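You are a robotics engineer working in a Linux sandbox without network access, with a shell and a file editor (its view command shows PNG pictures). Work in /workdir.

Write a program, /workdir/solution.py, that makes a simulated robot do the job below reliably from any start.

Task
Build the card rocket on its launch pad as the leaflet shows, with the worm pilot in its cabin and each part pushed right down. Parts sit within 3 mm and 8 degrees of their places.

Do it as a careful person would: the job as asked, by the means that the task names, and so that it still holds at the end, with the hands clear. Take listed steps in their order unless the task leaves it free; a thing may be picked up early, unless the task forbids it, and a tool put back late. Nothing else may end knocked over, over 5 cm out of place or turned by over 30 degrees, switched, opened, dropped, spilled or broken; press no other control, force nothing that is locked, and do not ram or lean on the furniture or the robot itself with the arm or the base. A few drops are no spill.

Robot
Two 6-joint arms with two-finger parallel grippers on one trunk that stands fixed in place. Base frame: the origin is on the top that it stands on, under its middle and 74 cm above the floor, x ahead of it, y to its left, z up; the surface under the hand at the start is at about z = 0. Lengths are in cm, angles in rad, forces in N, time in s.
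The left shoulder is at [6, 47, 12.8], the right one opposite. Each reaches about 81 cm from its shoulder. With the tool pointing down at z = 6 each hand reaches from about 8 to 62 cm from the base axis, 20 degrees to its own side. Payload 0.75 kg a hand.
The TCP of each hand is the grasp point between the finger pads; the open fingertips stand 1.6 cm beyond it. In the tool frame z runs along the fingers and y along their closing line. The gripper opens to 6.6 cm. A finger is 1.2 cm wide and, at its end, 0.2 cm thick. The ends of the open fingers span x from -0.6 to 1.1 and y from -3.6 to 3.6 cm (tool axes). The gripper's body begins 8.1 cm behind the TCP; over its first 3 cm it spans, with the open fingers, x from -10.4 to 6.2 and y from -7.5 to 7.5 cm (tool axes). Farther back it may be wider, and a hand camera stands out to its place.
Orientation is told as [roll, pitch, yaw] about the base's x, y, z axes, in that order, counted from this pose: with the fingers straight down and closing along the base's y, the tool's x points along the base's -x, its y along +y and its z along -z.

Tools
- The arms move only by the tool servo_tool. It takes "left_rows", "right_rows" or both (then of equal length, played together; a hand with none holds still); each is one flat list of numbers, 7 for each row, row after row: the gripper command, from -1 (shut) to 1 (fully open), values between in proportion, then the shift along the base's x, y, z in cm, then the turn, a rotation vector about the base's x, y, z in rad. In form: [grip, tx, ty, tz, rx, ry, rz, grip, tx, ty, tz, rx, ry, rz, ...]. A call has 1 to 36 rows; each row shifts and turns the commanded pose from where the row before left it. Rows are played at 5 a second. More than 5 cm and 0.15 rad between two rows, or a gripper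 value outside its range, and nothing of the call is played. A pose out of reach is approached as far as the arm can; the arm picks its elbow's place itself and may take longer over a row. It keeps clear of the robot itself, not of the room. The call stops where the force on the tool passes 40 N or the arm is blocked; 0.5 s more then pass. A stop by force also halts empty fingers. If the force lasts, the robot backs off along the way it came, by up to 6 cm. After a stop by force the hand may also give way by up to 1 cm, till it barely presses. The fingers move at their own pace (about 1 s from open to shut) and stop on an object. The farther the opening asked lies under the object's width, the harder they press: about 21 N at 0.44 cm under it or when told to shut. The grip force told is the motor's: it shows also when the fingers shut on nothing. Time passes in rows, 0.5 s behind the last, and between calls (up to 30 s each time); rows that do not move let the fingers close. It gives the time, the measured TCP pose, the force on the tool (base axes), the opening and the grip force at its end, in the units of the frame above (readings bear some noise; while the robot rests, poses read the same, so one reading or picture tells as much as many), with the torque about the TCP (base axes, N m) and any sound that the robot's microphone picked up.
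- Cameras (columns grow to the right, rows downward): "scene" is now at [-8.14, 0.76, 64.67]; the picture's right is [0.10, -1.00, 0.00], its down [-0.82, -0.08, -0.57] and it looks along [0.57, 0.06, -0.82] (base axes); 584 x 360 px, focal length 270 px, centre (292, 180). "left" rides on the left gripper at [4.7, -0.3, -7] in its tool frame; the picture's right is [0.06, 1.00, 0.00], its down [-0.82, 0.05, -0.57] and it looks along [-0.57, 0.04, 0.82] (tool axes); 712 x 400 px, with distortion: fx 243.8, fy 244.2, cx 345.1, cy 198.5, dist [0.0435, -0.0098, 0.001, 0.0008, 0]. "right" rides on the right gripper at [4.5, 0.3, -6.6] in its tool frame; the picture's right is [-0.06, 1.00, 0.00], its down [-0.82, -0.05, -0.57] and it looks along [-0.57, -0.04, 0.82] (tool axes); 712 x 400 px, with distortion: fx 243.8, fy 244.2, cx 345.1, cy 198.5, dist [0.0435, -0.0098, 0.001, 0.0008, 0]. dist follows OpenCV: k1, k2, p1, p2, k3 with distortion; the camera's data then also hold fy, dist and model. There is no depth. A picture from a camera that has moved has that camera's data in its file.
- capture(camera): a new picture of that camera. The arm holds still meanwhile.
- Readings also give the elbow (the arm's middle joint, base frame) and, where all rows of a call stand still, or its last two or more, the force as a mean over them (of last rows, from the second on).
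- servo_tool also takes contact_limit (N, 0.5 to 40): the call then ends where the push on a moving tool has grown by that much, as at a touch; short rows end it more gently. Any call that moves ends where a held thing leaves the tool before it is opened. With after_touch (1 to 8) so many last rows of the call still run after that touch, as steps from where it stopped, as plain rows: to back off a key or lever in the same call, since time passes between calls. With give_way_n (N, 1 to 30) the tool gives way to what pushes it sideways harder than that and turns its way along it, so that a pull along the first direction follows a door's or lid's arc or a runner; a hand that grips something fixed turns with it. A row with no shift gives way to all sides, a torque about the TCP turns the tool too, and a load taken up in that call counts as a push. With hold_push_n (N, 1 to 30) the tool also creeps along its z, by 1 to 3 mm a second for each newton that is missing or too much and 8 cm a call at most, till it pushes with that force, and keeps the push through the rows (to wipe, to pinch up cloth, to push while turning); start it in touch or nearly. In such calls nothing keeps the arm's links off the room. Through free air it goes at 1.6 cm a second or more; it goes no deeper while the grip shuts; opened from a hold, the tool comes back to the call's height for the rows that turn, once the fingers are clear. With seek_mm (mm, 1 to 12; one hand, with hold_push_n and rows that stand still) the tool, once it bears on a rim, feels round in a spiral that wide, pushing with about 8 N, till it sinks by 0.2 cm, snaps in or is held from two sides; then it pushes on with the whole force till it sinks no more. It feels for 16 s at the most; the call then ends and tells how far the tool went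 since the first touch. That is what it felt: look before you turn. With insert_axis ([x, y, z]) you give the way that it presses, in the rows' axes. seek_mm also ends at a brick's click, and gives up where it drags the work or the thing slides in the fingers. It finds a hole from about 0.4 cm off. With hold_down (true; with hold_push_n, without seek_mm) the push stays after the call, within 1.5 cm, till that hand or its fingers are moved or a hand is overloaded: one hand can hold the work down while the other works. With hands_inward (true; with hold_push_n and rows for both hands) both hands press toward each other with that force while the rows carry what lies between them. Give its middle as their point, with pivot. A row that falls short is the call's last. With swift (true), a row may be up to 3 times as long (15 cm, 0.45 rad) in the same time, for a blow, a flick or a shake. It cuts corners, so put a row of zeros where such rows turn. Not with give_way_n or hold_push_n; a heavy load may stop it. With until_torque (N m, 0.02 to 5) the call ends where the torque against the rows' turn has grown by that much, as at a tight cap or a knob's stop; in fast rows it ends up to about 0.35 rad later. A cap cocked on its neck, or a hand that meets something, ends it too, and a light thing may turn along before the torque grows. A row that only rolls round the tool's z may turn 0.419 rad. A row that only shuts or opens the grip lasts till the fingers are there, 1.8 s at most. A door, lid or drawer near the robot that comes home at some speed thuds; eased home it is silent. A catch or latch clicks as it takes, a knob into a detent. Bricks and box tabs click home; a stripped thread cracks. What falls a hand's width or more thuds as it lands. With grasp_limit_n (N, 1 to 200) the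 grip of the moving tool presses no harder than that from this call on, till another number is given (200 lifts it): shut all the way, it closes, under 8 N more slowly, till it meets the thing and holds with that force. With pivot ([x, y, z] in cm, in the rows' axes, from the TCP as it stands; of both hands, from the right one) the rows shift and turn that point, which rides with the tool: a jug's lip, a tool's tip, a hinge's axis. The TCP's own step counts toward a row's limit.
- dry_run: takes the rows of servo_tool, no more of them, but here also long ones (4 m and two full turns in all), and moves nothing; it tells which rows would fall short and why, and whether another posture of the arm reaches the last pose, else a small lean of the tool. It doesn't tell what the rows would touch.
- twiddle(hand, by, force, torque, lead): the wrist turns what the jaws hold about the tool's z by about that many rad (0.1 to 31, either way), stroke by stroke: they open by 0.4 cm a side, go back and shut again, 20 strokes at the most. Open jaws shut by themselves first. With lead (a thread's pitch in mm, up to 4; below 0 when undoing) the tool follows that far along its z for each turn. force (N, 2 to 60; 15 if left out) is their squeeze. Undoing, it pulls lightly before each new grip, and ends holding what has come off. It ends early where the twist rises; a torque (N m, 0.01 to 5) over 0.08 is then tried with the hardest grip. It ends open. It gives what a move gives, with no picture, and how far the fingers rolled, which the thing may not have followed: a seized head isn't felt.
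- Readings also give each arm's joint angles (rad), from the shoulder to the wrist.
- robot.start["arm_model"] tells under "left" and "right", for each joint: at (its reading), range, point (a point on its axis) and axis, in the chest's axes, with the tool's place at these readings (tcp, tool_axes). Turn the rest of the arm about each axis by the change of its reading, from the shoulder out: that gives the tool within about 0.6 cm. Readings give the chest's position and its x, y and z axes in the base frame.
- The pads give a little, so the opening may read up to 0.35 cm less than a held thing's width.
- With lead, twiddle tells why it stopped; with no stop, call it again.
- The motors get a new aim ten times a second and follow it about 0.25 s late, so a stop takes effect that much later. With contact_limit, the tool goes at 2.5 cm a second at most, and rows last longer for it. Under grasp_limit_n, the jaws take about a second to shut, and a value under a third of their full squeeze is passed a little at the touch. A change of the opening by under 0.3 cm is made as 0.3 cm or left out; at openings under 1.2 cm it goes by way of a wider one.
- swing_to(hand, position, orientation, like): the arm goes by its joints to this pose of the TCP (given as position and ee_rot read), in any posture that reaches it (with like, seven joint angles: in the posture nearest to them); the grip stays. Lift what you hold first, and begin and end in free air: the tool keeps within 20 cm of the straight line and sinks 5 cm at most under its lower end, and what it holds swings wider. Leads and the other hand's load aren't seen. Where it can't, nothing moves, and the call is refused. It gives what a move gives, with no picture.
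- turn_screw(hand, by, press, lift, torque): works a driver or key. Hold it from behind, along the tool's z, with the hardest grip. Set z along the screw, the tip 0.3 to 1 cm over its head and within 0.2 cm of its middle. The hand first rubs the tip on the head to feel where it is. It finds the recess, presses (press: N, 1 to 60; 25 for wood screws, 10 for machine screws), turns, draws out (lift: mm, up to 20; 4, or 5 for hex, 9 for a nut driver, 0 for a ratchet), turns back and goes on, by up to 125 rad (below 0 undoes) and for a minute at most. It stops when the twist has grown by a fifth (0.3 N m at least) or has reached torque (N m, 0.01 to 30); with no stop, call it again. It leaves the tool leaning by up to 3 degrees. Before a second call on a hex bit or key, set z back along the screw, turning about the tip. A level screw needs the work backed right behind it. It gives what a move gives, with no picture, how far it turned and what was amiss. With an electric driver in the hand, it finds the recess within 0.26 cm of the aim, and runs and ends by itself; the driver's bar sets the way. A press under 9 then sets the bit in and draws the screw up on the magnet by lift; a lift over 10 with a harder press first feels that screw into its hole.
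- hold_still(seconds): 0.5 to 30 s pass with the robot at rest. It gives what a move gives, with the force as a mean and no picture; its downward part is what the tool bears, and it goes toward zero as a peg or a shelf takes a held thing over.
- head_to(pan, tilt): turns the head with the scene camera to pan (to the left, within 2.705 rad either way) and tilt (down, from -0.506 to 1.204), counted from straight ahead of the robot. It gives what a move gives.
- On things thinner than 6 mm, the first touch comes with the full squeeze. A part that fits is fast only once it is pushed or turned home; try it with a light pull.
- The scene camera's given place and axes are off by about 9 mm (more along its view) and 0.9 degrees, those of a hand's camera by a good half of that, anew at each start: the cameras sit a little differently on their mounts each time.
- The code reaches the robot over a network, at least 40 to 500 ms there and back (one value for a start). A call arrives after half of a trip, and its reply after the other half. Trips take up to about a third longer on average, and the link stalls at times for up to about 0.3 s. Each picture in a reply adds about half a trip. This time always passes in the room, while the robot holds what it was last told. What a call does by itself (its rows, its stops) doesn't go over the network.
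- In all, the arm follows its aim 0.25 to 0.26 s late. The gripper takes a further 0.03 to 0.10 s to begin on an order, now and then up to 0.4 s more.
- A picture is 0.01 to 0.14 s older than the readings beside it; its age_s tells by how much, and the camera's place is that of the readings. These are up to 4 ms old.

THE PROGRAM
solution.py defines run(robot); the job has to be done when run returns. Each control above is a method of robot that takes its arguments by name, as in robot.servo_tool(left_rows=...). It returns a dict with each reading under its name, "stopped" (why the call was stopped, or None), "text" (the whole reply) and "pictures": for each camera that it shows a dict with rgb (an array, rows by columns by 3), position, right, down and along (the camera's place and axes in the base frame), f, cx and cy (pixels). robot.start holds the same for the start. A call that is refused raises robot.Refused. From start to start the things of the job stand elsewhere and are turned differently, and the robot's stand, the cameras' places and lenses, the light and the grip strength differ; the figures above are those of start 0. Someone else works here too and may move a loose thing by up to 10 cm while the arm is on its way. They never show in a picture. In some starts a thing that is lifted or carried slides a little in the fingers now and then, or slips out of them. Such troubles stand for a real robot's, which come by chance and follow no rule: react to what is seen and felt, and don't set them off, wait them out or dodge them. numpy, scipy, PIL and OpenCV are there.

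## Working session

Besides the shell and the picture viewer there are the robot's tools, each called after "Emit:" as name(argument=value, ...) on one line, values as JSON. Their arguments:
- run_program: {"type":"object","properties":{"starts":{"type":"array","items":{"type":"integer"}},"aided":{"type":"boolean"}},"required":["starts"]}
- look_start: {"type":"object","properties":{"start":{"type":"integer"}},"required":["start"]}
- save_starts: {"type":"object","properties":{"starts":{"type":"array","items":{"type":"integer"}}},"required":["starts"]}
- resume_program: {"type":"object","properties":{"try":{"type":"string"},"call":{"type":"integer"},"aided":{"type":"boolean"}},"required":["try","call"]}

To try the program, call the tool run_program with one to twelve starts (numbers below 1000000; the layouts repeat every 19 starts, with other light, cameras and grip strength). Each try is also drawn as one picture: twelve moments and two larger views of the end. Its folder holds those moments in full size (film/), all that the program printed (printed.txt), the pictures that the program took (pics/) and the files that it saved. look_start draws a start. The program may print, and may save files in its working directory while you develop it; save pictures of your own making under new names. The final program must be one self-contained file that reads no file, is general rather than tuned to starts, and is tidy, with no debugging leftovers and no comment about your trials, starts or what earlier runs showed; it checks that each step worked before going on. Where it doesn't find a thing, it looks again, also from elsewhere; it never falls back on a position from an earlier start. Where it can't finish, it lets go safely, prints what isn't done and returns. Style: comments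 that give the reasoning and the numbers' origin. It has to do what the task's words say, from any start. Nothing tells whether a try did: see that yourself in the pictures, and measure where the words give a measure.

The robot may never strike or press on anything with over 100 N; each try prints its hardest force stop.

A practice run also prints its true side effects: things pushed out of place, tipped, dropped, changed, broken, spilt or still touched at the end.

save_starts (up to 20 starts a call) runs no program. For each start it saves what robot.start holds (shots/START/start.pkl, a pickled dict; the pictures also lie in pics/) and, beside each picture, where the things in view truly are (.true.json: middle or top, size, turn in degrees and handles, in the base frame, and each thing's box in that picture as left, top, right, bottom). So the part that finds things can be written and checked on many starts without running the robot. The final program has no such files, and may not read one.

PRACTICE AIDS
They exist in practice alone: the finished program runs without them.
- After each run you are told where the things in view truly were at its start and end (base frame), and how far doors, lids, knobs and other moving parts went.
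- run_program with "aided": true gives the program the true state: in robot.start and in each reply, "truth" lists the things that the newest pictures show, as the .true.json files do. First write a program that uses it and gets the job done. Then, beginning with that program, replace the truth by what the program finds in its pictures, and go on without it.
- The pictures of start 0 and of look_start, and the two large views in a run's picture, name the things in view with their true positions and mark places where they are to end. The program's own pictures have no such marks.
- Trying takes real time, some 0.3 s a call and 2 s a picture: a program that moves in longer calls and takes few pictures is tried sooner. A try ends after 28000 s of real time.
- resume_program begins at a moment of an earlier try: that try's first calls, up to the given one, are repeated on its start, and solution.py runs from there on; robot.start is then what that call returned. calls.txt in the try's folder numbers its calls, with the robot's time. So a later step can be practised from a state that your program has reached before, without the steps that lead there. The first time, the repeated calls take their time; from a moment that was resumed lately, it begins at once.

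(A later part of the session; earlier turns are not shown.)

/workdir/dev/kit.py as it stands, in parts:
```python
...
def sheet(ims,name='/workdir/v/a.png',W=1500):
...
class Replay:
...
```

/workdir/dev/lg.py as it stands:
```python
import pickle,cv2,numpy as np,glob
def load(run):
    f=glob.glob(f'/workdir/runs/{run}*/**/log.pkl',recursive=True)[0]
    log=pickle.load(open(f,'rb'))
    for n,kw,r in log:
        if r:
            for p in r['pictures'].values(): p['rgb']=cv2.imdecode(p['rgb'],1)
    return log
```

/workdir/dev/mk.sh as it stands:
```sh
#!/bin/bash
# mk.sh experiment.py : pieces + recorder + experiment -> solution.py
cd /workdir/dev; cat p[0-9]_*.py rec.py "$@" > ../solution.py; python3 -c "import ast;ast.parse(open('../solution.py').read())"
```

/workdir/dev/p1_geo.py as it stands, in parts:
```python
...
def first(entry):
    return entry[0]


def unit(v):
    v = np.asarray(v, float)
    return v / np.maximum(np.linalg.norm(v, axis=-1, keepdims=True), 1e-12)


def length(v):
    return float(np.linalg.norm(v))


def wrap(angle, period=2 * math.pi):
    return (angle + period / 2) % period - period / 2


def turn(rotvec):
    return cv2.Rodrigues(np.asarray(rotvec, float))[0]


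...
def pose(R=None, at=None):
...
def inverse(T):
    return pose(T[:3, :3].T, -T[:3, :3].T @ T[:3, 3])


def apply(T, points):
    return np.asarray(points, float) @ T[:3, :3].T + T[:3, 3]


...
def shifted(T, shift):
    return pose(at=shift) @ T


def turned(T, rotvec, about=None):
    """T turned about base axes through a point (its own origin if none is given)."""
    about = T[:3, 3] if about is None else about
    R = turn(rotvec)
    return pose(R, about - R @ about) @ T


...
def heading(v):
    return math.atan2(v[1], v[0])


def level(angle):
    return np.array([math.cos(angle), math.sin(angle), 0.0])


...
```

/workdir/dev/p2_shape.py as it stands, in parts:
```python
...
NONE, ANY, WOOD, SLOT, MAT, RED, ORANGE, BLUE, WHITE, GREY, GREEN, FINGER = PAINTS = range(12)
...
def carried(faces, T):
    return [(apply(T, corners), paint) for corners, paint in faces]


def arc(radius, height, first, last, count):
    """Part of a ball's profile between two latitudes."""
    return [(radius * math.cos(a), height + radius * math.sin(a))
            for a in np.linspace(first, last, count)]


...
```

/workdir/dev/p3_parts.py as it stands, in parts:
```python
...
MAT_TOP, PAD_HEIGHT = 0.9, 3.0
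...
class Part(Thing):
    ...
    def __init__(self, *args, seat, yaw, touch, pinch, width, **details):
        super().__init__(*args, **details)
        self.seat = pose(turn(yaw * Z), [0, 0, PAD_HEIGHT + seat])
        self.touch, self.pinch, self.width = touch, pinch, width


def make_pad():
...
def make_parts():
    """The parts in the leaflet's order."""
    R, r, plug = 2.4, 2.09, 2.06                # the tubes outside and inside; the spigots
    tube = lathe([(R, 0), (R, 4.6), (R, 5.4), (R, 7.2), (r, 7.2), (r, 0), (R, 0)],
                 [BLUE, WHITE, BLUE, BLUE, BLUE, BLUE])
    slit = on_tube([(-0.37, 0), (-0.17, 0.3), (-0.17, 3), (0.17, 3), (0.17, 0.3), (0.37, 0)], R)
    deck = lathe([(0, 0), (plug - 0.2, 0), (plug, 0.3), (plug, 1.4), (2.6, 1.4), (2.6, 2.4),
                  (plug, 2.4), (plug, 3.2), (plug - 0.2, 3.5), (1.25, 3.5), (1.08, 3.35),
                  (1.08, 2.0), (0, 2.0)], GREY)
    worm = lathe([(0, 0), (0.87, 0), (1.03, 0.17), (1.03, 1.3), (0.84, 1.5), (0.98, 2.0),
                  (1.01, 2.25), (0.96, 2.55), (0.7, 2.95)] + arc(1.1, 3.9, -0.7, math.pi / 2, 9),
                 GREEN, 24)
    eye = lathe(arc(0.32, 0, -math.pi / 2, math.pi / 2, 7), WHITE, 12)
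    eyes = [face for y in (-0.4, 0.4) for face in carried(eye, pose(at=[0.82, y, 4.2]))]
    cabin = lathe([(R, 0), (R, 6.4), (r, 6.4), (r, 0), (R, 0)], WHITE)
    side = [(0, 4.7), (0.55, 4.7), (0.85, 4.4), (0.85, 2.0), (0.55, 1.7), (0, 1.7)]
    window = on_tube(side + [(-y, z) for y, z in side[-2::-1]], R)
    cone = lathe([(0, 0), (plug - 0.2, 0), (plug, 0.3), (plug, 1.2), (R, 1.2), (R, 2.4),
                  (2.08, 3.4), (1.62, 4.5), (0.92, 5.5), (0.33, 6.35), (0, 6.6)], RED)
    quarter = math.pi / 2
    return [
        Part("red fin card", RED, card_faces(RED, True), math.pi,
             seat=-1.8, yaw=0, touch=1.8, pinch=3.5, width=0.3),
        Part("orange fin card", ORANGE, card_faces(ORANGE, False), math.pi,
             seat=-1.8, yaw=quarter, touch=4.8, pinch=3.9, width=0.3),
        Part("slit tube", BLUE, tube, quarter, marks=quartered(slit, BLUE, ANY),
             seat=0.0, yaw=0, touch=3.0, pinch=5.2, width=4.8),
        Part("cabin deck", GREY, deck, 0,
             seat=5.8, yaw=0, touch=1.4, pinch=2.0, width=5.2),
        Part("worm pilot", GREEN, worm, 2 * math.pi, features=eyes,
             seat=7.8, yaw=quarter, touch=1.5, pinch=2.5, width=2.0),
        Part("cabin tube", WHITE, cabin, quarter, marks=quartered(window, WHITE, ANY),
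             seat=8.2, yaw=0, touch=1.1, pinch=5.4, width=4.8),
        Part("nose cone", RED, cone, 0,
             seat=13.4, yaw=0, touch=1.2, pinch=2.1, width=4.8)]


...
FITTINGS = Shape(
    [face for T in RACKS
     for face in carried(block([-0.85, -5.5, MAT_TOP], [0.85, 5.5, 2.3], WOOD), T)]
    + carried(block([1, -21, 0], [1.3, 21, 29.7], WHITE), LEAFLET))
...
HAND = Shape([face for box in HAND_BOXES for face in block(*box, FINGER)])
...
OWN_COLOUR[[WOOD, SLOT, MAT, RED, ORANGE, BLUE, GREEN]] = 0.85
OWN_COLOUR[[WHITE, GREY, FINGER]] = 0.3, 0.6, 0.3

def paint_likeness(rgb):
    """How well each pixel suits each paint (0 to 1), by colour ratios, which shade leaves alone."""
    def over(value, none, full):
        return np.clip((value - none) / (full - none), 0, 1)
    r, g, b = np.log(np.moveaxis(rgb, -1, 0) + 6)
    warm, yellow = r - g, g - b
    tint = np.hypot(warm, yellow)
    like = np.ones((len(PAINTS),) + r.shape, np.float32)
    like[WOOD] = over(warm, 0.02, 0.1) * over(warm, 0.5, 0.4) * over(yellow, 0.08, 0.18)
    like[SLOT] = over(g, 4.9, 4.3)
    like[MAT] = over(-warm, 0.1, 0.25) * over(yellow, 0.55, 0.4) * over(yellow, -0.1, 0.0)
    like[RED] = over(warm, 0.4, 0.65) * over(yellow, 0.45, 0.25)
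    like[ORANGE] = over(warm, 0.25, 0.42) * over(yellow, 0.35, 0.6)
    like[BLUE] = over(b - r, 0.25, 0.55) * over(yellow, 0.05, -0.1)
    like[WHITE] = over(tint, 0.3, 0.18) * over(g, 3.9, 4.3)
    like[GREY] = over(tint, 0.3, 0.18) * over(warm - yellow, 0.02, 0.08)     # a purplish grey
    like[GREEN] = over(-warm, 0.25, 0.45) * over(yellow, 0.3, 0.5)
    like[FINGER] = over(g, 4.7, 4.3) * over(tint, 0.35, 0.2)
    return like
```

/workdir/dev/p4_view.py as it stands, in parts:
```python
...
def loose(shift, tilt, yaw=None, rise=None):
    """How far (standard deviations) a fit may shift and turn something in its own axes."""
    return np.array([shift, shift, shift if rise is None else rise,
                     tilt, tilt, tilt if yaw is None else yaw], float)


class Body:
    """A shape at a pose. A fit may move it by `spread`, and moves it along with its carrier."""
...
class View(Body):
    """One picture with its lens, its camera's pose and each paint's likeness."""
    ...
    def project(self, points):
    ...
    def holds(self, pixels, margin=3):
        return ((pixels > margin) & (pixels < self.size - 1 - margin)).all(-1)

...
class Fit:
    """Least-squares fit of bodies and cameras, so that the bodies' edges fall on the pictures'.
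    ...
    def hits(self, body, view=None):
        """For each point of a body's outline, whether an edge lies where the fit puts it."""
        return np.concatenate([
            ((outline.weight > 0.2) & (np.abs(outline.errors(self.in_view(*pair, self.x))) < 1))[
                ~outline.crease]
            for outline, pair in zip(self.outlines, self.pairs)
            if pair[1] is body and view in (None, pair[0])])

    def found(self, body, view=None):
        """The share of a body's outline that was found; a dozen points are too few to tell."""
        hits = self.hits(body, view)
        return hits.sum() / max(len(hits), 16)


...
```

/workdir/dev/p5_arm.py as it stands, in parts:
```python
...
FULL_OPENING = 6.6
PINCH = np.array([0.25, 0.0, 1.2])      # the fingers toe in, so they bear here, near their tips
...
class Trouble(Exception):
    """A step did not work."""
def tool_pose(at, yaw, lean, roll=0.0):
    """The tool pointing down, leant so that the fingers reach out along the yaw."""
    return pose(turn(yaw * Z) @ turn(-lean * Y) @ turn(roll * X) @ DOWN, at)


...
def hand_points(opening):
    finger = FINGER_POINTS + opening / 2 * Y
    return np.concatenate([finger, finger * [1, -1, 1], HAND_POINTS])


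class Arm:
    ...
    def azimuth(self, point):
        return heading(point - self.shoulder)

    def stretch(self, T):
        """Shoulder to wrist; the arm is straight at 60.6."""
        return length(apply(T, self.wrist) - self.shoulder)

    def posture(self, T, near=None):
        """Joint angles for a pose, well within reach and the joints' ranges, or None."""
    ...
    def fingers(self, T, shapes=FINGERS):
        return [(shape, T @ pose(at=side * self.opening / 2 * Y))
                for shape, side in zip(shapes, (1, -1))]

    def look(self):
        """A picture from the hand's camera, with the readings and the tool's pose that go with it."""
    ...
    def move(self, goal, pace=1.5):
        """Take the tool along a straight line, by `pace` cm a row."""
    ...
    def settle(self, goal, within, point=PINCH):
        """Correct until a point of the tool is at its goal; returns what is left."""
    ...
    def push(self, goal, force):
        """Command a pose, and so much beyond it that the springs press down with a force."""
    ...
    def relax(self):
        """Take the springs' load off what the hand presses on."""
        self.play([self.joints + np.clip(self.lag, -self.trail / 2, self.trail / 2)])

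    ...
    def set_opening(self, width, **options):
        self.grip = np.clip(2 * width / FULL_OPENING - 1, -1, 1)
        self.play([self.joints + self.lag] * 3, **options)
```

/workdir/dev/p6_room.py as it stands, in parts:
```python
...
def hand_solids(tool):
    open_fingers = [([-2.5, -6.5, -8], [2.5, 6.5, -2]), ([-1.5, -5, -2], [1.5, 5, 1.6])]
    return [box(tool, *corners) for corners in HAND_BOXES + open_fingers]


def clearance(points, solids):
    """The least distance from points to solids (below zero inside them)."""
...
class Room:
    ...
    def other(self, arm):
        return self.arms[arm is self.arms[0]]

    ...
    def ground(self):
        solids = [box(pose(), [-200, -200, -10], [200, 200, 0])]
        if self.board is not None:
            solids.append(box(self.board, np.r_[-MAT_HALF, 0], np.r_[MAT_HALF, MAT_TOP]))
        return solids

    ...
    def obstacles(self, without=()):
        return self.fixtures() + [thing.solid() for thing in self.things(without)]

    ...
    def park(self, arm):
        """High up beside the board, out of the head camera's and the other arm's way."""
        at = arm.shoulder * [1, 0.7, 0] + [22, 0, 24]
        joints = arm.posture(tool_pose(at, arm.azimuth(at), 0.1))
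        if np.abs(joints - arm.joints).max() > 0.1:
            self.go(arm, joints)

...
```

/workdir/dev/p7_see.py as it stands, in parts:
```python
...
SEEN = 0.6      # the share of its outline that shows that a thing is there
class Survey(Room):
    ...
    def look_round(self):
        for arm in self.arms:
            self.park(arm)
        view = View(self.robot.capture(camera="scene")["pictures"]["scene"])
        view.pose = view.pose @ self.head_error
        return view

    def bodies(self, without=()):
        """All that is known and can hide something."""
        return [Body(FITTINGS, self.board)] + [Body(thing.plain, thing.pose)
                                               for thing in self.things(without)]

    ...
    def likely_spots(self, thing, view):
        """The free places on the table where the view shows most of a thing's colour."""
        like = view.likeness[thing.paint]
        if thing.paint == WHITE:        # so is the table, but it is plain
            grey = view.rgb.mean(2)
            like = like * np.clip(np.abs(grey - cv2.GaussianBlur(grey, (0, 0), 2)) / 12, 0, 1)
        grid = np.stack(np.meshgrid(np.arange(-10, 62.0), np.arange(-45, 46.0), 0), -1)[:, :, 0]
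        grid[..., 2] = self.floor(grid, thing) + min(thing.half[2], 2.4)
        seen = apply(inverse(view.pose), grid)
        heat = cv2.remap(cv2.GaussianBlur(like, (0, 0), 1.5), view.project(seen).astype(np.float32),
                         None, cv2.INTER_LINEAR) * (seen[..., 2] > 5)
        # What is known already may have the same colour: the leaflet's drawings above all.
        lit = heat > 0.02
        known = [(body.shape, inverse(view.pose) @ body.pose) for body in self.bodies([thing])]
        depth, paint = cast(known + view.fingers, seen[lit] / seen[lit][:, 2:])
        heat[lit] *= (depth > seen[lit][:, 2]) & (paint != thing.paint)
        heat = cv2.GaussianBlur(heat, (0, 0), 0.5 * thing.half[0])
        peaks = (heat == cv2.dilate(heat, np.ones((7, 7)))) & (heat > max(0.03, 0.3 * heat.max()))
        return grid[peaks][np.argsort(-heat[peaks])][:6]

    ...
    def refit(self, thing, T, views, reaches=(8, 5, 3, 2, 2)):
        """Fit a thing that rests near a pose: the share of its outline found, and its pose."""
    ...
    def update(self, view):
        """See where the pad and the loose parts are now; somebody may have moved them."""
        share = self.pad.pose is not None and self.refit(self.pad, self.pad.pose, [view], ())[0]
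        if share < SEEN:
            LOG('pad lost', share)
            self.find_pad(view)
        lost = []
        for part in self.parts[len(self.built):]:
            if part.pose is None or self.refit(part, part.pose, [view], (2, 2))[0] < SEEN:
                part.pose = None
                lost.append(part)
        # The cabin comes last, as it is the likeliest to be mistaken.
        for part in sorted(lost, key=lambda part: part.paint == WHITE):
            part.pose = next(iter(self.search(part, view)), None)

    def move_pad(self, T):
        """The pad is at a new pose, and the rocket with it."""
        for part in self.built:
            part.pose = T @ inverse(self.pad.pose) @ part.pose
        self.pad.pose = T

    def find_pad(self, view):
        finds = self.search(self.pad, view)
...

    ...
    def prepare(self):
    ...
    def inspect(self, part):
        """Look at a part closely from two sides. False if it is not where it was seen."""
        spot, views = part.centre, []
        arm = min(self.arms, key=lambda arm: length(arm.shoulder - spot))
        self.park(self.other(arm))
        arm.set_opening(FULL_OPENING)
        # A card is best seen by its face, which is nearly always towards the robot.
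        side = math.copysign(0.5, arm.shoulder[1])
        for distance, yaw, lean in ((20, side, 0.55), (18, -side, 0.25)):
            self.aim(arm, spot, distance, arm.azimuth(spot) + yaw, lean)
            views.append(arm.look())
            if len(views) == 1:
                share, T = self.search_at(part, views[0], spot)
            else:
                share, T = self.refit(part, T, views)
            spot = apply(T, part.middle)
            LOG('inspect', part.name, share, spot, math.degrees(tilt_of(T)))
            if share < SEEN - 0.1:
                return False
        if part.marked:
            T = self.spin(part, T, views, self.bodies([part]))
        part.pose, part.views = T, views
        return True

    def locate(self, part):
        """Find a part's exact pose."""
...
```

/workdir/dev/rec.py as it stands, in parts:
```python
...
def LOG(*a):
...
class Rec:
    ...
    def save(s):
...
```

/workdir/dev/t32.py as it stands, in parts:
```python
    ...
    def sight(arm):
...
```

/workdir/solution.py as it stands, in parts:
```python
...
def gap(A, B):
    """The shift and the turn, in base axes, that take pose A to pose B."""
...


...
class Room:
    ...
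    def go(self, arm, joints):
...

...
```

View /workdir/v/a.png

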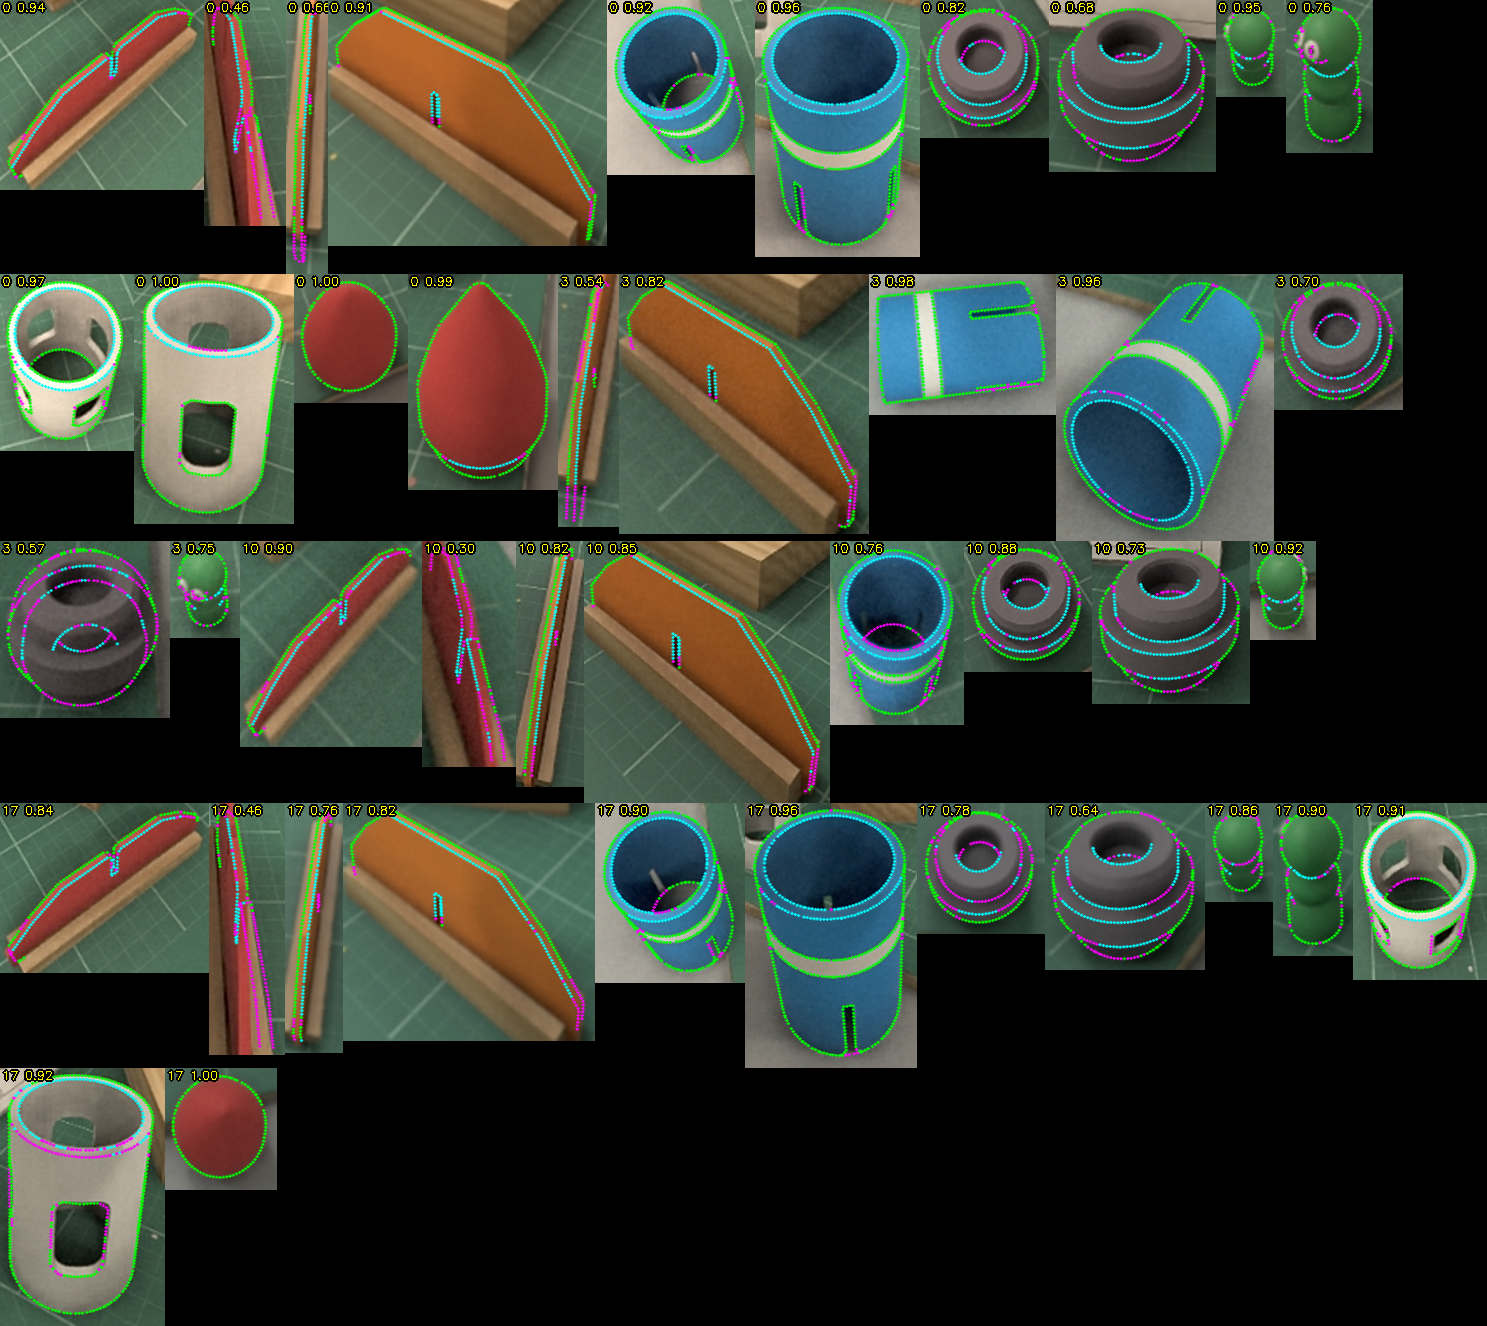

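```bash
cd /workdir/dev; cat > t41.py <<'E'
from kit import *
ims=[]; keep=[]
for run in sorted(glob.glob('/workdir/runs/00[4-9]*')+glob.glob('/workdir/runs/01[0-3]*')):
    try: log=load(run.split('/')[-1])
    except Exception as e: continue
    for i,(n,kw,r) in enumerate(log):
        if not r: continue
        for cam,pic in r['pictures'].items():
            if cam=='scene': continue
            for t in r.get('truth',[]):
                if t['name']=='worm pilot':
                    v=View(pic); c=apply(inverse(v.pose),t['centre']); px=v.project(c)
                    if 5<c[2] and length(c)<19 and v.holds(px,20):
                        g=cv2.GaussianBlur(v.likeness[GREEN],(0,0),6); y,x=np.unravel_index(g.argmax(),g.shape); h=int(3.4*244/c[2])
                        a=v.rgb[max(y-h,0):y+h,max(x-h,0):x+h][::-1,::-1,::-1]; im=cv2.resize((255*(a/255)**.7).astype(np.uint8),(250,250),interpolation=cv2.INTER_CUBIC)
                        cv2.putText(im,f'{run[-11:]} {i} {cam[0]} {length(c):.0f}',(2,11),0,.4,(0,255,255),1); ims.append(im)
print(len(ims)); sheet(ims[:24])
E
python3 t41.py
```

```text
3
```

View /workdir/v/a.png

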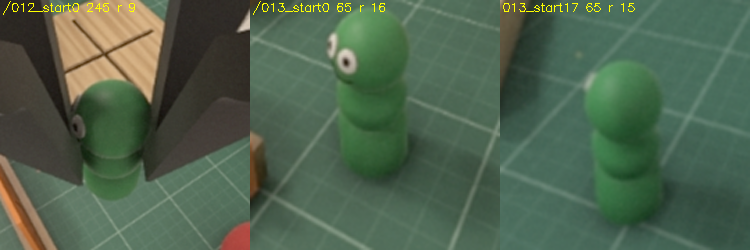

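```bash
cd /workdir/dev; python3 - <<'E'
s=open('p3_parts.py').read()
s=s.replace("over(tint, 0.3, 0.18) * over(warm - yellow, 0.02, 0.08)     # a purplish grey","over(tint, 0.35, 0.2) * over(warm - yellow, -0.25, 0.1)    # a purplish grey")
s=s.replace("OWN_COLOUR[[WHITE, GREY, FINGER]] = 0.3, 0.6, 0.3","OWN_COLOUR[[WHITE, GREY, FINGER]] = 0.3")
s=s.replace('''(plug, 2.4), (plug, 3.2), (plug - 0.2, 3.5), (1.25, 3.5), (1.08, 3.35),
                  (1.08, 2.0), (0, 2.0)], GREY)''','''(plug, 2.4), (plug, 3.2), (plug - 0.2, 3.5), (1.15, 3.5), (1.08, 2.0), (0, 2.0)],
                 [GREY] * 9 + [SLOT] * 2)''')
s=s.replace("arc(0.32, 0,","arc(0.38, 0,").replace("(-0.4, 0.4) for face in carried(eye, pose(at=[0.82, y, 4.2]))","(-0.42, 0.42) for face in carried(eye, pose(at=[0.85, y, 4.2]))")
s=s.replace('''        self.touch, self.pinch, self.width = touch, pinch, width
''','''        self.touch, self.pinch, self.width = touch, pinch, width
        self.views = []                 # the close pictures that its pose came from
''')
open('p3_parts.py','w').write(s)
s=open('p7_see.py').read()
s=s.replace("        like = view.likeness[thing.paint]\n","        like = np.clip(5 * view.likeness[thing.paint] - 4, 0, 1)\n")
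s=s.replace('''        # A card is best seen by its face, which is nearly always towards the robot.
        side = math.copysign(0.5, arm.shoulder[1])
        for distance, yaw, lean in ((20, side, 0.55), (18, -side, 0.25)):
''','''        # From the robot's side first, where the cards in their racks show their faces.
        side = math.copysign(1, arm.shoulder[1])
        for distance, yaw, lean in ((20, 0.8 * side, 0.5), (17, -0.4 * side * part.round, 0.3)):
''')
open('p7_see.py','w').write(s)
E
cat > p8_job.py <<'E'
# ---------------------------------------------------------------- building

GRIP_FORCE = 10         # holds every part, and dents none of the card tubes
BACK_OFF = 6.0          # along the fingers: their tips are then clear of the tallest part


class Builder(Survey):
    """Takes each part, brings it over the rocket and pushes it home."""

    def grasps(self, part):
        """Poses of the tool in a part's frame: across it, and pitched about the closing line."""
        if part.round:
            # One of them closes level, however the part is tilted.
            yaws = heading(part.pose[2, :3]) + np.arange(24) * math.pi / 12
        else:
            yaws = [0, math.pi]
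        for yaw, pitch in itertools.product(yaws, np.arange(-9, 10) * 0.1):
            T = tool_pose([0, 0, 0], yaw, pitch)
            yield shifted(T, part.pinch * Z - apply(T, PINCH))

    def seats(self, part):
        """The poses in which a part is right down in its place."""
        period = part.period or math.pi / 6
        return [self.pad.pose @ part.seat @ pose(turn(k * period * Z))
                for k in range(round(2 * math.pi / period))]

    @staticmethod
    def opening_for(part):
        return min(part.width + 2.2, FULL_OPENING)

    @staticmethod
    def effort(arm, T):
        """How awkward a pose is; the best points down, a little outward, on a bent arm."""
        out = level(arm.azimuth(T[:3, 3]))
        return (length(T[:3, 2] - unit(0.2 * out - Z)) ** 2 + 0.06 * (1 + T[:3, 0] @ out) ** 2
                + 2 * T[2, 1] ** 2 + max(arm.stretch(T) - 54, 0) ** 2 / 100)

    def room_at(self, arm, part, T, solids, rise):
        """The open hand's least room at a pose, backed off from it, and lifted from it."""
        points, joints, least = hand_points(self.opening_for(part)), None, np.inf
        for U in (T, T @ pose(at=-BACK_OFF * Z), shifted(T, rise * Z)):
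            joints = arm.posture(U, joints)
            if joints is None:
                return -np.inf
            # Brushing the table does no harm, and the hand sees its height well.
            least = min(least, arm.room(joints, points, solids),
                        clearance(apply(U, points), self.ground()) + 0.5)
        return least

    def plan(self, part, places):
        """The best arm, grasp and place for taking a part to one of some places, or None."""
        options = []
        for arm, grasp in itertools.product(self.arms, self.grasps(part)):
            take = part.pose @ grasp
            if take[2, 2] < -0.5 and abs(take[2, 1]) < 0.4 and arm.stretch(take) < 58.5:
                effort = self.effort(arm, take)
                options += [(effort + self.effort(arm, place @ grasp), arm, grasp, place)
                            for place in places if arm.stretch(place @ grasp) < 58.5]
        around = self.obstacles([part])
        beside = self.obstacles([part] + self.built)
        best, takes = (np.inf, None), {}
        for effort, arm, grasp, place in sorted(options, key=first):
            if effort > best[0]:
                break
            key = arm.side, grasp.tobytes()
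            if key not in takes:
                takes[key] = self.room_at(arm, part, part.pose @ grasp, around, 3.0)
            room = takes[key]
            if room > 0.5:
                room = min(room, self.room_at(arm, part, place @ grasp, beside, self.rise(part)))
            effort += max(2 - room, 0) ** 2 / 4
            if room > 0.5 and effort < best[0]:
                best = effort, (arm, grasp, place)
                chosen = room
        if best[1]:
            arm, grasp, place = best[1]
            LOG('plan', part.name, arm.side, best[0], 'room', chosen, 'take', (part.pose @ grasp)[:3, 2], 'put', (place @ grasp)[:3, 2], (place @ grasp)[:3, 0], len(options), len(takes))
        return best[1]

    def rise(self, part):
        """How far above its seat a part passes over all that is built."""
        tops = [p.seat[2, 3] + 2 * p.half[2] for p in self.built]
        return max([PAD_HEIGHT] + tops) - part.seat[2, 3] + 2.0

    def free_spots(self, part):
        """Places on the mat where a part can stand with room all round, the handiest first."""
        spots = apply(self.board, [(x, y, MAT_TOP) for x in np.arange(-22, 0, 3.0)
                                   for y in np.arange(-18, 19, 3.0)])
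        solids = self.obstacles([part])
        room = np.array([clearance(spot[None] + Z, solids) for spot in spots])
        cost = np.linalg.norm(spots - part.centre, axis=1) - 8 * np.minimum(room, 7)
        return [spots[k] for k in np.argsort(cost) if room[k] > part.half[0] + 1.5]

    def check_load(self, arm, view):
        """See how a part sits in the fingers."""
        part, held = arm.load
        if not max(part.width - 0.6, 0.12) < arm.opening < part.width + 0.5:
            raise Trouble(f"the {part.name} is not in the fingers")
        if not part.round:
            return                      # its own camera sees a card edge on
        tries = []
        for slid, pitch in [(0, 0), (0.6, 0), (0, 0.25), (0, -0.25), (1.2, 0)]:
            T = turned(shifted(held, slid * Z), pitch * Y, PINCH)
            body = Body(part.shape, view.tool @ T, loose(0.3, 0.12, yaw=0.1 * part.marked))
            fit = Fit([view], [body], reaches=(12, 8, 5, 3, 2, 2))
            tries.append((fit.found(body), inverse(view.tool) @ fit.pose(body)))
            if tries[-1][0] > 0.7:
                break
        share, now = max(tries, key=first)
        LOG('in hand', share, gap(held, now), arm.opening)
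        if share > 0.4:
            arm.load = part, now

    def pick(self, arm, part, grasp):
        self.park(self.other(arm))
        arm.set_opening(self.opening_for(part))
        joints = arm.posture(part.pose @ grasp)
        self.go(arm, arm.posture(part.pose @ grasp @ pose(at=-BACK_OFF * Z), joints))
        # A last look, in this arm's own reckoning: the part may have been moved meanwhile.
        view = arm.look()
        for earlier in part.views:
            earlier.spread = loose(0.15, 0.005)
        body = Body(part.shape, part.pose,
                    loose(0.3, 0.05, yaw=0.1 * (part.marked or not part.round)))
        fit = Fit([view] + part.views, [body], self.bodies([part]), spacing=2.0)
        LOG('hover', fit.found(body, view), gap(part.pose, fit.pose(body)))
        if fit.found(body, view) < 0.4:
            raise Trouble(f"the {part.name} is no longer where it was")
        part.pose = fit.pose(body)
        take = part.pose @ grasp
        arm.move(take @ pose(at=-2 * Z))
        arm.move(take, 0.6)
        miss = arm.settle(take, 0.1)
        arm.set_opening(0, grasp_limit_n=GRIP_FORCE)
        LOG('took', miss, arm.opening)
        arm.relax()
        # The fingers centre what they shut on, and turn a card square to them.
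        held = inverse(arm.tool) @ part.pose
        held = turned(held, gap(held, inverse(grasp))[3:] * [1, 0, not part.round], PINCH)
        arm.load = part, shifted(held, -apply(held, part.pinch * Z)[1] * Y)
        arm.move(shifted(arm.tool, 3.0 * Z), 0.6)
        self.check_load(arm, arm.look())

    def let_go(self, arm):
        part, held = arm.load
        arm.relax()
        part.pose, arm.load = arm.tool @ held, None
        arm.set_opening(self.opening_for(part))
        arm.move(arm.tool @ pose(at=-BACK_OFF * Z), 1.0)

    def stand_up(self, part):
        """Stand a part on a free spot, to take it anew from there."""
        for spot in self.free_spots(part)[:12]:
            plan = self.plan(part, [pose(turn(k * math.pi / 6 * Z), spot) for k in range(12)])
            if plan:
                break
        else:
            raise Trouble(f"the {part.name} cannot be taken where it lies")
        arm, grasp, place = plan
        self.pick(arm, part, grasp)
        self.go(arm, arm.posture(shifted(place, 3 * Z) @ grasp))
        self.check_load(arm, arm.look())
        goal = self.lined_up(arm, place)
        arm.settle(shifted(goal, 1.0 * Z), 0.2)
        arm.move(shifted(goal, -0.1 * Z), 0.3)
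        self.let_go(arm)

    @staticmethod
    def lined_up(arm, place):
        """The tool's pose that puts its load in a place, with the least turn that will do."""
        part, held = arm.load
        spun = gap(place, arm.tool @ held)[5]
        spun -= wrap(spun, part.period) if part.period else 0
        return turned(place, spun * Z) @ inverse(held)

    def post_watcher(self, arm, part, put):
        """The other hand's camera watches the joint from the side."""
        watcher = self.other(arm)
        watcher.set_opening(FULL_OPENING)
        joint = apply(self.pad.pose @ part.seat, (min(part.touch, 3) + 1) * Z)
        way = [solid for rise in (0, self.rise(part)) for solid in hand_solids(shifted(put, rise * Z))]
        # It should look across the carrying hand's own line of sight.
        yaws = watcher.azimuth(joint) + np.linspace(-0.7, 0.7, 15)
        yaw = max(yaws, key=lambda a: min(abs(level(a) @ put[:3, 1]), 0.8)
                  - 0.2 * (a - watcher.azimuth(joint)) ** 2)
        self.aim(watcher, joint, 18, yaw, 0.85, more=way)

    def measure(self, arm, part, T, reaches):
        """Fit the rocket and a part near pose T in both hands' pictures.

        Returns the part's pose and its seat's, as this arm reckons, and the share found.
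        """
        own, side = arm.look(), self.other(arm).look()
        side.spread = loose(0.2, 0.01)
        pad = Body(self.pad.plain, self.pad.pose, loose(0.3, 0.005, yaw=0.02))
        rocket = [Body(p.shape, p.pose, carrier=pad) for p in self.built]
        if rocket:
            rocket[-1].spread = loose(0.06, 0.005)
        body = Body(part.shape, T, loose(0.3, 0.08, yaw=0.08 * bool(part.period)))
        hiding = [Body(FITTINGS, self.board), Body(HAND, own.tool)]
        hiding += [Body(*finger) for finger in arm.fingers(own.tool)]
        fit = Fit([own, side], [pad] + rocket + [body], hiding, reaches)
        seat = fit.pose(pad) @ part.seat
        if self.built and self.built[-1].round:
            seat[:2, 3] = apply(fit.pose(rocket[-1]), self.built[-1].middle)[:2]
        top = rocket[-1] if rocket else pad
        LOG('measure', *['%.2f/%d' % (fit.found(b, v), len(fit.hits(b, v))) for b in (pad, top, body) for v in (own, side)],
            'pad', gap(self.pad.pose, fit.pose(pad)), 'part', gap(T, fit.pose(body)), 'side', gap(side.pose, fit.pose(side)))
        if max(fit.found(pad), fit.found(top)) < 0.5:
            raise Trouble("the rocket is no longer where it was")
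        self.move_pad(fit.pose(pad))
        self.last = own, side, fit
        return fit.pose(body), seat, fit.found(body), own.tool

    def insert(self, arm, put):
        part = arm.load[0]
        self.post_watcher(arm, part, put)
        self.go(arm, arm.posture(shifted(put, self.rise(part) * Z)))
        self.check_load(arm, arm.look())
        for height in (self.rise(part) - 1, part.touch + 0.5, part.touch + 0.5):
            now, seat, share, tool = self.measure(arm, part, arm.tool @ arm.load[1], (10, 6, 4, 2, 2))
            arm.load = part, inverse(tool) @ now
            goal = self.lined_up(arm, seat)
            LOG('off', gap(goal, arm.tool))
            arm.move(shifted(goal, height * Z), 0.6)
            LOG('settled', arm.settle(shifted(goal, height * Z), 0.05, apply(arm.load[1], 0 * Z)))
        force, stuck = 0, 0
        for _ in range(60):
            height = (arm.tool[:3, 3] - goal[:3, 3])[2]
            arm.push(shifted(goal, max(height - 0.3, -0.3) * Z), force)
            gained = height - (arm.tool[:3, 3] - goal[:3, 3])[2]
            LOG('push', force, gap(goal, arm.tool), arm.force)
            if gained < 0.08:
                force += 2
            if force > 12 or height < -0.6:
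                break
        self.let_go(arm)
        now, seat, share, tool = self.measure(arm, part, part.pose, (10, 6, 4, 2, 2))
        LOG('placed', part.name, share, gap(seat, now), TRUE(self, part))
        part.pose = now
        self.built.append(part)

    def add(self, part):
        for _ in range(3):
            try:
                self.locate(part)
                plan = self.plan(part, self.seats(part))
                if not plan:
                    self.stand_up(part)
                    continue
                arm, grasp, place = plan
                self.pick(arm, part, grasp)
                self.insert(arm, place @ grasp)
                return
            except Trouble as trouble:
                LOG('TROUBLE', trouble)
                if any(arm.load for arm in self.arms):
                    raise
        raise Trouble(f"the {part.name} is not in place")


E
cat > e7.py <<'E'
def TRUE(S,part):
    T={}
    for n,kw,r in S.robot.log[-8:]:
        if r.get('truth'): T=r['truth']
    pad=[t for t in T if t['name']=='launch pad']; ts=[t for t in T if t['name'] in part.name]
    if not pad or not ts: return None
    return [((np.array(t['centre'])-pad[0]['centre']-part.seat[:3,3]-part.middle+[0,0,1.5]).round(2).tolist(),t['yaw']-pad[0]['yaw'],t['tilt']) for t in ts]
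def run(robot):
    robot=Rec(robot)
    try:
        S=Builder(robot); S.prepare(); LOG('pad',S.pad.pose[:3,3],math.degrees(heading(S.pad.pose[:,0])),robot.truth.get('launch pad'))
        for p in S.parts: S.add(p)
        S.look_round()
    except Exception:
        import traceback; LOG(traceback.format_exc())
    finally: robot.save()
E
./mk.sh e7.py; python3 t40.py | grep -E "deck|worm"; python3 t39.py | cut -c1-120 | grep -E '!!!|NONE|\?\?'
```

```text
0 cabin deck 0.90 [-0.31  -0.105 -0.065] 1 0  0.2s
0 cabin deck 0.93 [-0.283 -0.094 -0.089] 0 0  0.3s
0 worm pilot 0.95 [-0.278  0.095 -0.051] 0 0 -97 0.3s
0 worm pilot 0.76 [-0.571 -0.059  0.278] 4 0 -97 0.3s
3 cabin deck 0.89 [-0.731  0.094  0.04 ] 1 0  0.2s
3 cabin deck 0.90 [-0.698  0.095  0.104] 0 0  0.3s
3 worm pilot 0.75 [-0.712  0.202  0.203] 1 0 -90 0.3s
10 cabin deck 0.96 [ 0.353  0.508 -0.154] 1 0  0.2s
10 cabin deck 0.92 [ 0.328  0.49  -0.034] 0 0  0.2s
10 worm pilot 0.92 [0.35  0.138 0.081] 1 0 -85 0.3s
17 cabin deck 0.92 [-0.35   0.363  0.077] 2 0  0.2s
17 cabin deck 0.85 [-0.326  0.36   0.091] 0 0  0.2s
17 worm pilot 0.86 [-0.34   0.517  0.105] 1 0 -92 0.3s
17 worm pilot 0.90 [-0.356  0.43   0.165] 2 0 -101 0.3s
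s9 2.7s 3.8!!!/110(0) 0.3/1(0) 0.2/1(0) 0.4/0(0) 0.4/90(88) 0.3/1(0) 0.3/1(0)
s18 2.4s 0.3/0(0) 0.5/2(0) 0.3/1(0) 0.5/90(21) 0.4/4(0) 52.6!!!/84(0) 0.4/109(108)
```

Emit:
run_program(starts=[0,3,16], aided=true)

```text
start 0: the program ran to its end; ended at 90 s after 42 calls; force stops 0; side effects: none; picture: runs/014_start0/film.png
truly, at the start (base frame, cm): launch pad middle [33.6, -0.2, 2.4], turned -89.0 degrees; fin card middle [20.0, 7.6, 3.6], turned -89.0 degrees; fin card middle [20.3, -8.4, 3.6], turned -89.0 degrees; slit tube middle [28.9, 25.3, 4.0], turned 72.0 degrees; cabin deck middle [43.2, -14.8, 2.7], turned -12.0 degrees; worm pilot middle [23.5, -16.3, 3.4], turned -116.0 degrees; cabin tube middle [37.4, 16.4, 4.1], turned 19.0 degrees; nose cone middle [32.4, -21.4, 4.2], turned -157.0 degrees; rocket project board middle [41.1, -0.1, 1.2], turned -89.0 degrees; rocket leaflet middle [57.0, 0.2, 14.2], turned -89.0 degrees
truly, at the end (base frame, cm): launch pad middle [33.6, -0.2, 2.4], turned -89.0 degrees; fin card middle [20.0, 7.6, 3.6], turned -89.0 degrees; fin card middle [20.3, -8.4, 3.6], turned -89.0 degrees; slit tube middle [28.9, 25.3, 4.0], turned 72.0 degrees; cabin deck middle [43.2, -14.8, 2.7], turned -12.0 degrees; worm pilot middle [23.5, -16.3, 3.4], turned -116.0 degrees; cabin tube middle [37.4, 16.4, 4.1], turned 19.0 degrees; nose cone middle [32.4, -21.4, 4.2], turned -157.0 degrees; blue tape gun middle [31.3, 67.7, 2.9], turned 5.0 degrees; rocket project board middle [41.1, -0.1, 1.2], turned -89.0 degrees

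start 3: the program ran to its end; ended at 74 s after 42 calls; force stops 0; side effects: none; picture: runs/014_start3/film.png
truly, at the start (base frame, cm): launch pad middle [29.8, -9.0, 2.4], turned -93.0 degrees; fin card middle [16.7, -0.4, 3.6], turned -93.0 degrees; fin card middle [16.0, -16.4, 3.6], turned -93.0 degrees; slit tube middle [33.9, 20.6, 2.4], turned 176.0 degrees; cabin deck middle [32.8, -29.4, 2.7], turned -179.0 degrees; worm pilot middle [18.9, -28.2, 3.4], turned -41.0 degrees; cabin tube middle [34.9, 5.9, 4.1], turned -115.0 degrees; nose cone middle [25.4, -31.3, 4.2], turned 33.0 degrees; rocket project board middle [37.3, -9.3, 1.2], turned -93.0 degrees; rocket leaflet middle [53.2, -10.0, 14.2], turned -93.0 degrees
truly, at the end (base frame, cm): launch pad middle [29.8, -9.0, 2.4], turned -93.0 degrees; fin card middle [16.7, -0.4, 3.6], turned -93.0 degrees; fin card middle [16.0, -16.4, 3.6], turned -93.0 degrees; slit tube middle [33.9, 20.6, 2.4], turned 176.0 degrees; cabin deck middle [32.8, -29.4, 2.7], turned -179.0 degrees; worm pilot middle [18.9, -28.2, 3.4], turned -41.0 degrees; cabin tube middle [34.9, 5.9, 4.1], turned -115.0 degrees; nose cone middle [25.4, -31.3, 4.2], turned 33.0 degrees; rocket project board middle [37.3, -9.3, 1.2], turned -93.0 degrees; rocket leaflet middle [53.2, -10.0, 14.2], turned -93.0 degrees; blue tape gun middle [26.3, 62.7, 2.9], turned 5.0 degrees

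start 16: the program ran to its end; ended at 80 s after 42 calls; force stops 0; side effects: none; picture: runs/014_start16/film.png
truly, at the start (base frame, cm): launch pad middle [27.7, -6.2, 2.4], turned 138.0 degrees; fin card middle [13.8, 2.5, 3.6], turned -88.0 degrees; fin card middle [14.4, -13.5, 3.6], turned -88.0 degrees; slit tube middle [30.9, 12.1, 4.5], turned 167.0 degrees; cabin deck middle [36.0, -26.3, 2.7], turned -125.0 degrees; worm pilot middle [18.4, -24.5, 3.4], turned 172.0 degrees; cabin tube middle [27.4, 24.2, 3.2], turned -50.0 degrees; nose cone middle [27.4, -24.5, 4.2], turned 4.0 degrees; rocket leaflet middle [50.9, -4.2, 14.2], turned -88.0 degrees; rocket project board middle [35.1, -4.8, 1.2], turned -88.0 degrees
truly, at the end (base frame, cm): launch pad middle [27.7, -6.2, 2.4], turned 138.0 degrees; fin card middle [13.8, 2.5, 3.6], turned -88.0 degrees; fin card middle [14.4, -13.5, 3.6], turned -88.0 degrees; slit tube middle [30.9, 12.1, 4.5], turned 167.0 degrees; cabin deck middle [36.0, -26.3, 2.7], turned -125.0 degrees; worm pilot middle [18.4, -24.5, 3.4], turned 172.0 degrees; cabin tube middle [27.4, 24.2, 3.2], turned -50.0 degrees; nose cone middle [27.4, -24.5, 4.2], turned 4.0 degrees; rocket project board middle [35.1, -4.8, 1.2], turned -88.0 degrees; rocket leaflet middle [50.9, -4.2, 14.2], turned -88.0 degrees; blue tape gun middle [21.3, 67.7, 2.9], turned 5.0 degrees
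```

```bash
cd /workdir/runs; for s in 0 3 16; do echo == $s; grep -v -E "spot|sight|trail|fingers" 014_start$s/out.txt | tail -14; done | cut -c1-230
```

```text
== 0
                                          ~~~~~~~~~~^^^^^^^^^^^^^^^^^^^^^^^^^^^^^^^^^^^^^
  File "solution.py", line 1105, in refit
    return min(fit.found(body, view) for view in views), fit.pose(body)
           ~~~^^^^^^^^^^^^^^^^^^^^^^^^^^^^^^^^^^^^^^^^^
  File "solution.py", line 1105, in <genexpr>
    return min(fit.found(body, view) for view in views), fit.pose(body)
               ~~~~~~~~~^^^^^^^^^^^^
  File "solution.py", line 591, in found
    hits = self.hits(body, view)
  File "solution.py", line 586, in hits
    for outline, pair in zip(self.outlines, self.pairs)
                             ^^^^^^^^^^^^^
AttributeError: 'Fit' object has no attribute 'outlines'

== 3
                                          ~~~~~~~~~~^^^^^^^^^^^^^^^^^^^^^^^^^^^^^^^^^^^^^
  File "solution.py", line 1105, in refit
    return min(fit.found(body, view) for view in views), fit.pose(body)
           ~~~^^^^^^^^^^^^^^^^^^^^^^^^^^^^^^^^^^^^^^^^^
  File "solution.py", line 1105, in <genexpr>
    return min(fit.found(body, view) for view in views), fit.pose(body)
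               ~~~~~~~~~^^^^^^^^^^^^
  File "solution.py", line 591, in found
    hits = self.hits(body, view)
  File "solution.py", line 586, in hits
    for outline, pair in zip(self.outlines, self.pairs)
                             ^^^^^^^^^^^^^
AttributeError: 'Fit' object has no attribute 'outlines'

== 16
                                          ~~~~~~~~~~^^^^^^^^^^^^^^^^^^^^^^^^^^^^^^^^^^^^^
  File "solution.py", line 1105, in refit
    return min(fit.found(body, view) for view in views), fit.pose(body)
           ~~~^^^^^^^^^^^^^^^^^^^^^^^^^^^^^^^^^^^^^^^^^
  File "solution.py", line 1105, in <genexpr>
    return min(fit.found(body, view) for view in views), fit.pose(body)
               ~~~~~~~~~^^^^^^^^^^^^
  File "solution.py", line 591, in found
    hits = self.hits(body, view)
  File "solution.py", line 586, in hits
    for outline, pair in zip(self.outlines, self.pairs)
                             ^^^^^^^^^^^^^
AttributeError: 'Fit' object has no attribute 'outlines'
```

```bash
cd /workdir/dev; python3 - <<'E'
s=open('p7_see.py').read()
old=s[s.index("        share = self.pad.pose is not None and"):s.index("        # The cabin comes last")]
new='''        def gone(thing):
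            if thing.pose is None:
                return True
            share, T = self.refit(thing, thing.pose, [view], (3, 2, 2))
            LOG('  there', thing.name, share, apply(T, thing.middle) - thing.centre)
            return share < SEEN or length(apply(T, thing.middle) - thing.centre) > 1
        if gone(self.pad):
            self.find_pad(view)
        lost = [part for part in self.parts[len(self.built):] if gone(part)]
        for part in lost:
            part.pose = None
'''
s=s.replace(old,new); open('p7_see.py','w').write(s)
E
cat > rp.py <<'E'
"rp.py RUN : replay a log through the present pieces and experiment"
from kit import *
import kit,traceback
exec(open('/workdir/dev/'+(sys.argv[2] if len(sys.argv)>2 else 'e7.py')).read(),kit.__dict__)
import os; os.chdir('/tmp')
log=load(sys.argv[1]); kit.Rec.save=lambda s:None
kit.run(Replay(log))
E
./mk.sh e7.py; python3 rp.py 014_start16; grep -v -E "spot|trail|fingers" /tmp/out.txt | cut -c1-200
```

```text
[10] sight 0.912 306 [ 1.665 -0.691  0.305 -0.006 -0.025  0.014]
[12] sight 0.997 339 [-0.322 -0.342  0.076 -0.013 -0.021 -0.002]
[14] sight 0.987 228 [-0.117  0.083 -0.071  0.003  0.    -0.002]
[16] sight 0.95 343 [0.078 0.008 0.022 0.002 0.    0.   ]
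[18] sight 0.988 335 [ 0.052 -0.015  0.008  0.003 -0.002  0.001]
[20] sight 0.99 419 [-0.016 -0.038 -0.003  0.001 -0.002  0.001]
[22] sight 0.965 254 [ 0.053  0.052  0.046  0.003  0.001 -0.001]
[29] sight 0.968 279 [ 0.842  0.516  0.174 -0.001  0.003  0.017]
[31] sight 0.952 335 [ 0.058  0.315  0.328  0.008  0.003 -0.003]
[33] sight 0.938 227 [-0.032 -0.281 -0.18  -0.003  0.    -0.006]
[35] sight 0.958 309 [ 0.073 -0.081 -0.087 -0.004 -0.002  0.   ]
[37] sight 0.994 357 [ 0.137  0.015 -0.092 -0.004 -0.007  0.   ]
[39] sight 0.956 383 [ 0.001  0.037  0.004 -0.007 -0.006 -0.001]
[41] sight 0.932 207 [-0.015 -0.043 -0.002 -0.006 -0.004  0.002]
[42] calib 14 [0.094 0.067 0.082 0.006 0.005 0.002] [0.034 0.035 0.034 0.003 0.002 0.001]
[42] left [-1.029 -0.33   0.301  1.985  1.14  -1.786] [ 0.095  0.095  0.333  0.001  0.004 -0.005]
[42] right [ 0.546 -0.024  0.127 -0.807 -0.121  0.852] [-0.151  0.369  0.113  0.009 -0.003 -0.005]
[42] head 0.833 0.843 [ 0.611 -0.471  0.294  0.004  0.     0.002]
[42] grain [131.339  28.56 ]
[42] pad [27.509 -6.232  0.9  ] 138.265 {'name': 'launch pad', 'centre': [27.7, -6.2, 2.4], 'size': [15.0, 15.0, 3.0], 'yaw': 138.0, 'tilt': 0, 'foot_top_z': [0.9, 3.9]}
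[43]   there launch pad 0.836 [ 0.003 -0.     0.   ]
[43]   there red fin card 0.864 [-0.064 -0.035  0.055]
[43]   there orange fin card 0.905 [-0.044 -0.058  0.03 ]
[43]   there slit tube 0.72 [-0.05   0.045  0.135]
[43]   there cabin deck 0.909 [ 0.005 -0.051 -0.022]
[43]   there worm pilot 0.786 [-0.074 -0.072 -0.004]
[43]   there cabin tube 0.969 [-0.02   0.128  0.084]
[43]   there nose cone 1.0 [-0.067 -0.056  0.052]
[43] Traceback (most recent call last):
  File "<string>", line 12, in run
  File "/workdir/dev/p8_job.py", line 246, in add
    self.locate(part)
    ~~~~~~~~~~~^^^^^^
  File "/workdir/dev/p7_see.py", line 294, in locate
    if part.pose is not None and self.inspect(part):
                                 ~~~~~~~~~~~~^^^^^^
  File "/workdir/dev/p7_see.py", line 271, in inspect
    arm.set_opening(FULL_OPENING)
    ~~~~~~~~~~~~~~~^^^^^^^^^^^^^^
  File "/workdir/dev/p5_arm.py", line 268, in set_opening
    self.play([self.joints + self.lag] * 3, **options)
    ~~~~~~~~~^^^^^^^^^^^^^^^^^^^^^^^^^^^^^^^^^^^^^^^^^
  File "/workdir/dev/p5_arm.py", line 192, in play
    reply = self.robot.servo_tool(**{f"{self.side}_rows": flat}, **options)
  File "/workdir/dev/rec.py", line 22, in g
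    r=f(**kw); s.log.append((n,kw,s._slim(r))); s._note_truth(r); return r
  File "/workdir/dev/kit.py", line 46, in g
    if s.i>=len(s.log) or s.log[s.i][0]!=n: raise EOFError('log ends or differs at %d'%s.i)
                                            ^^^^^^^^^^^^^^^^^^^^^^^^^^^^^^^^^^^^^^^^^^^^^^^
EOFError: log ends or differs at 43
```

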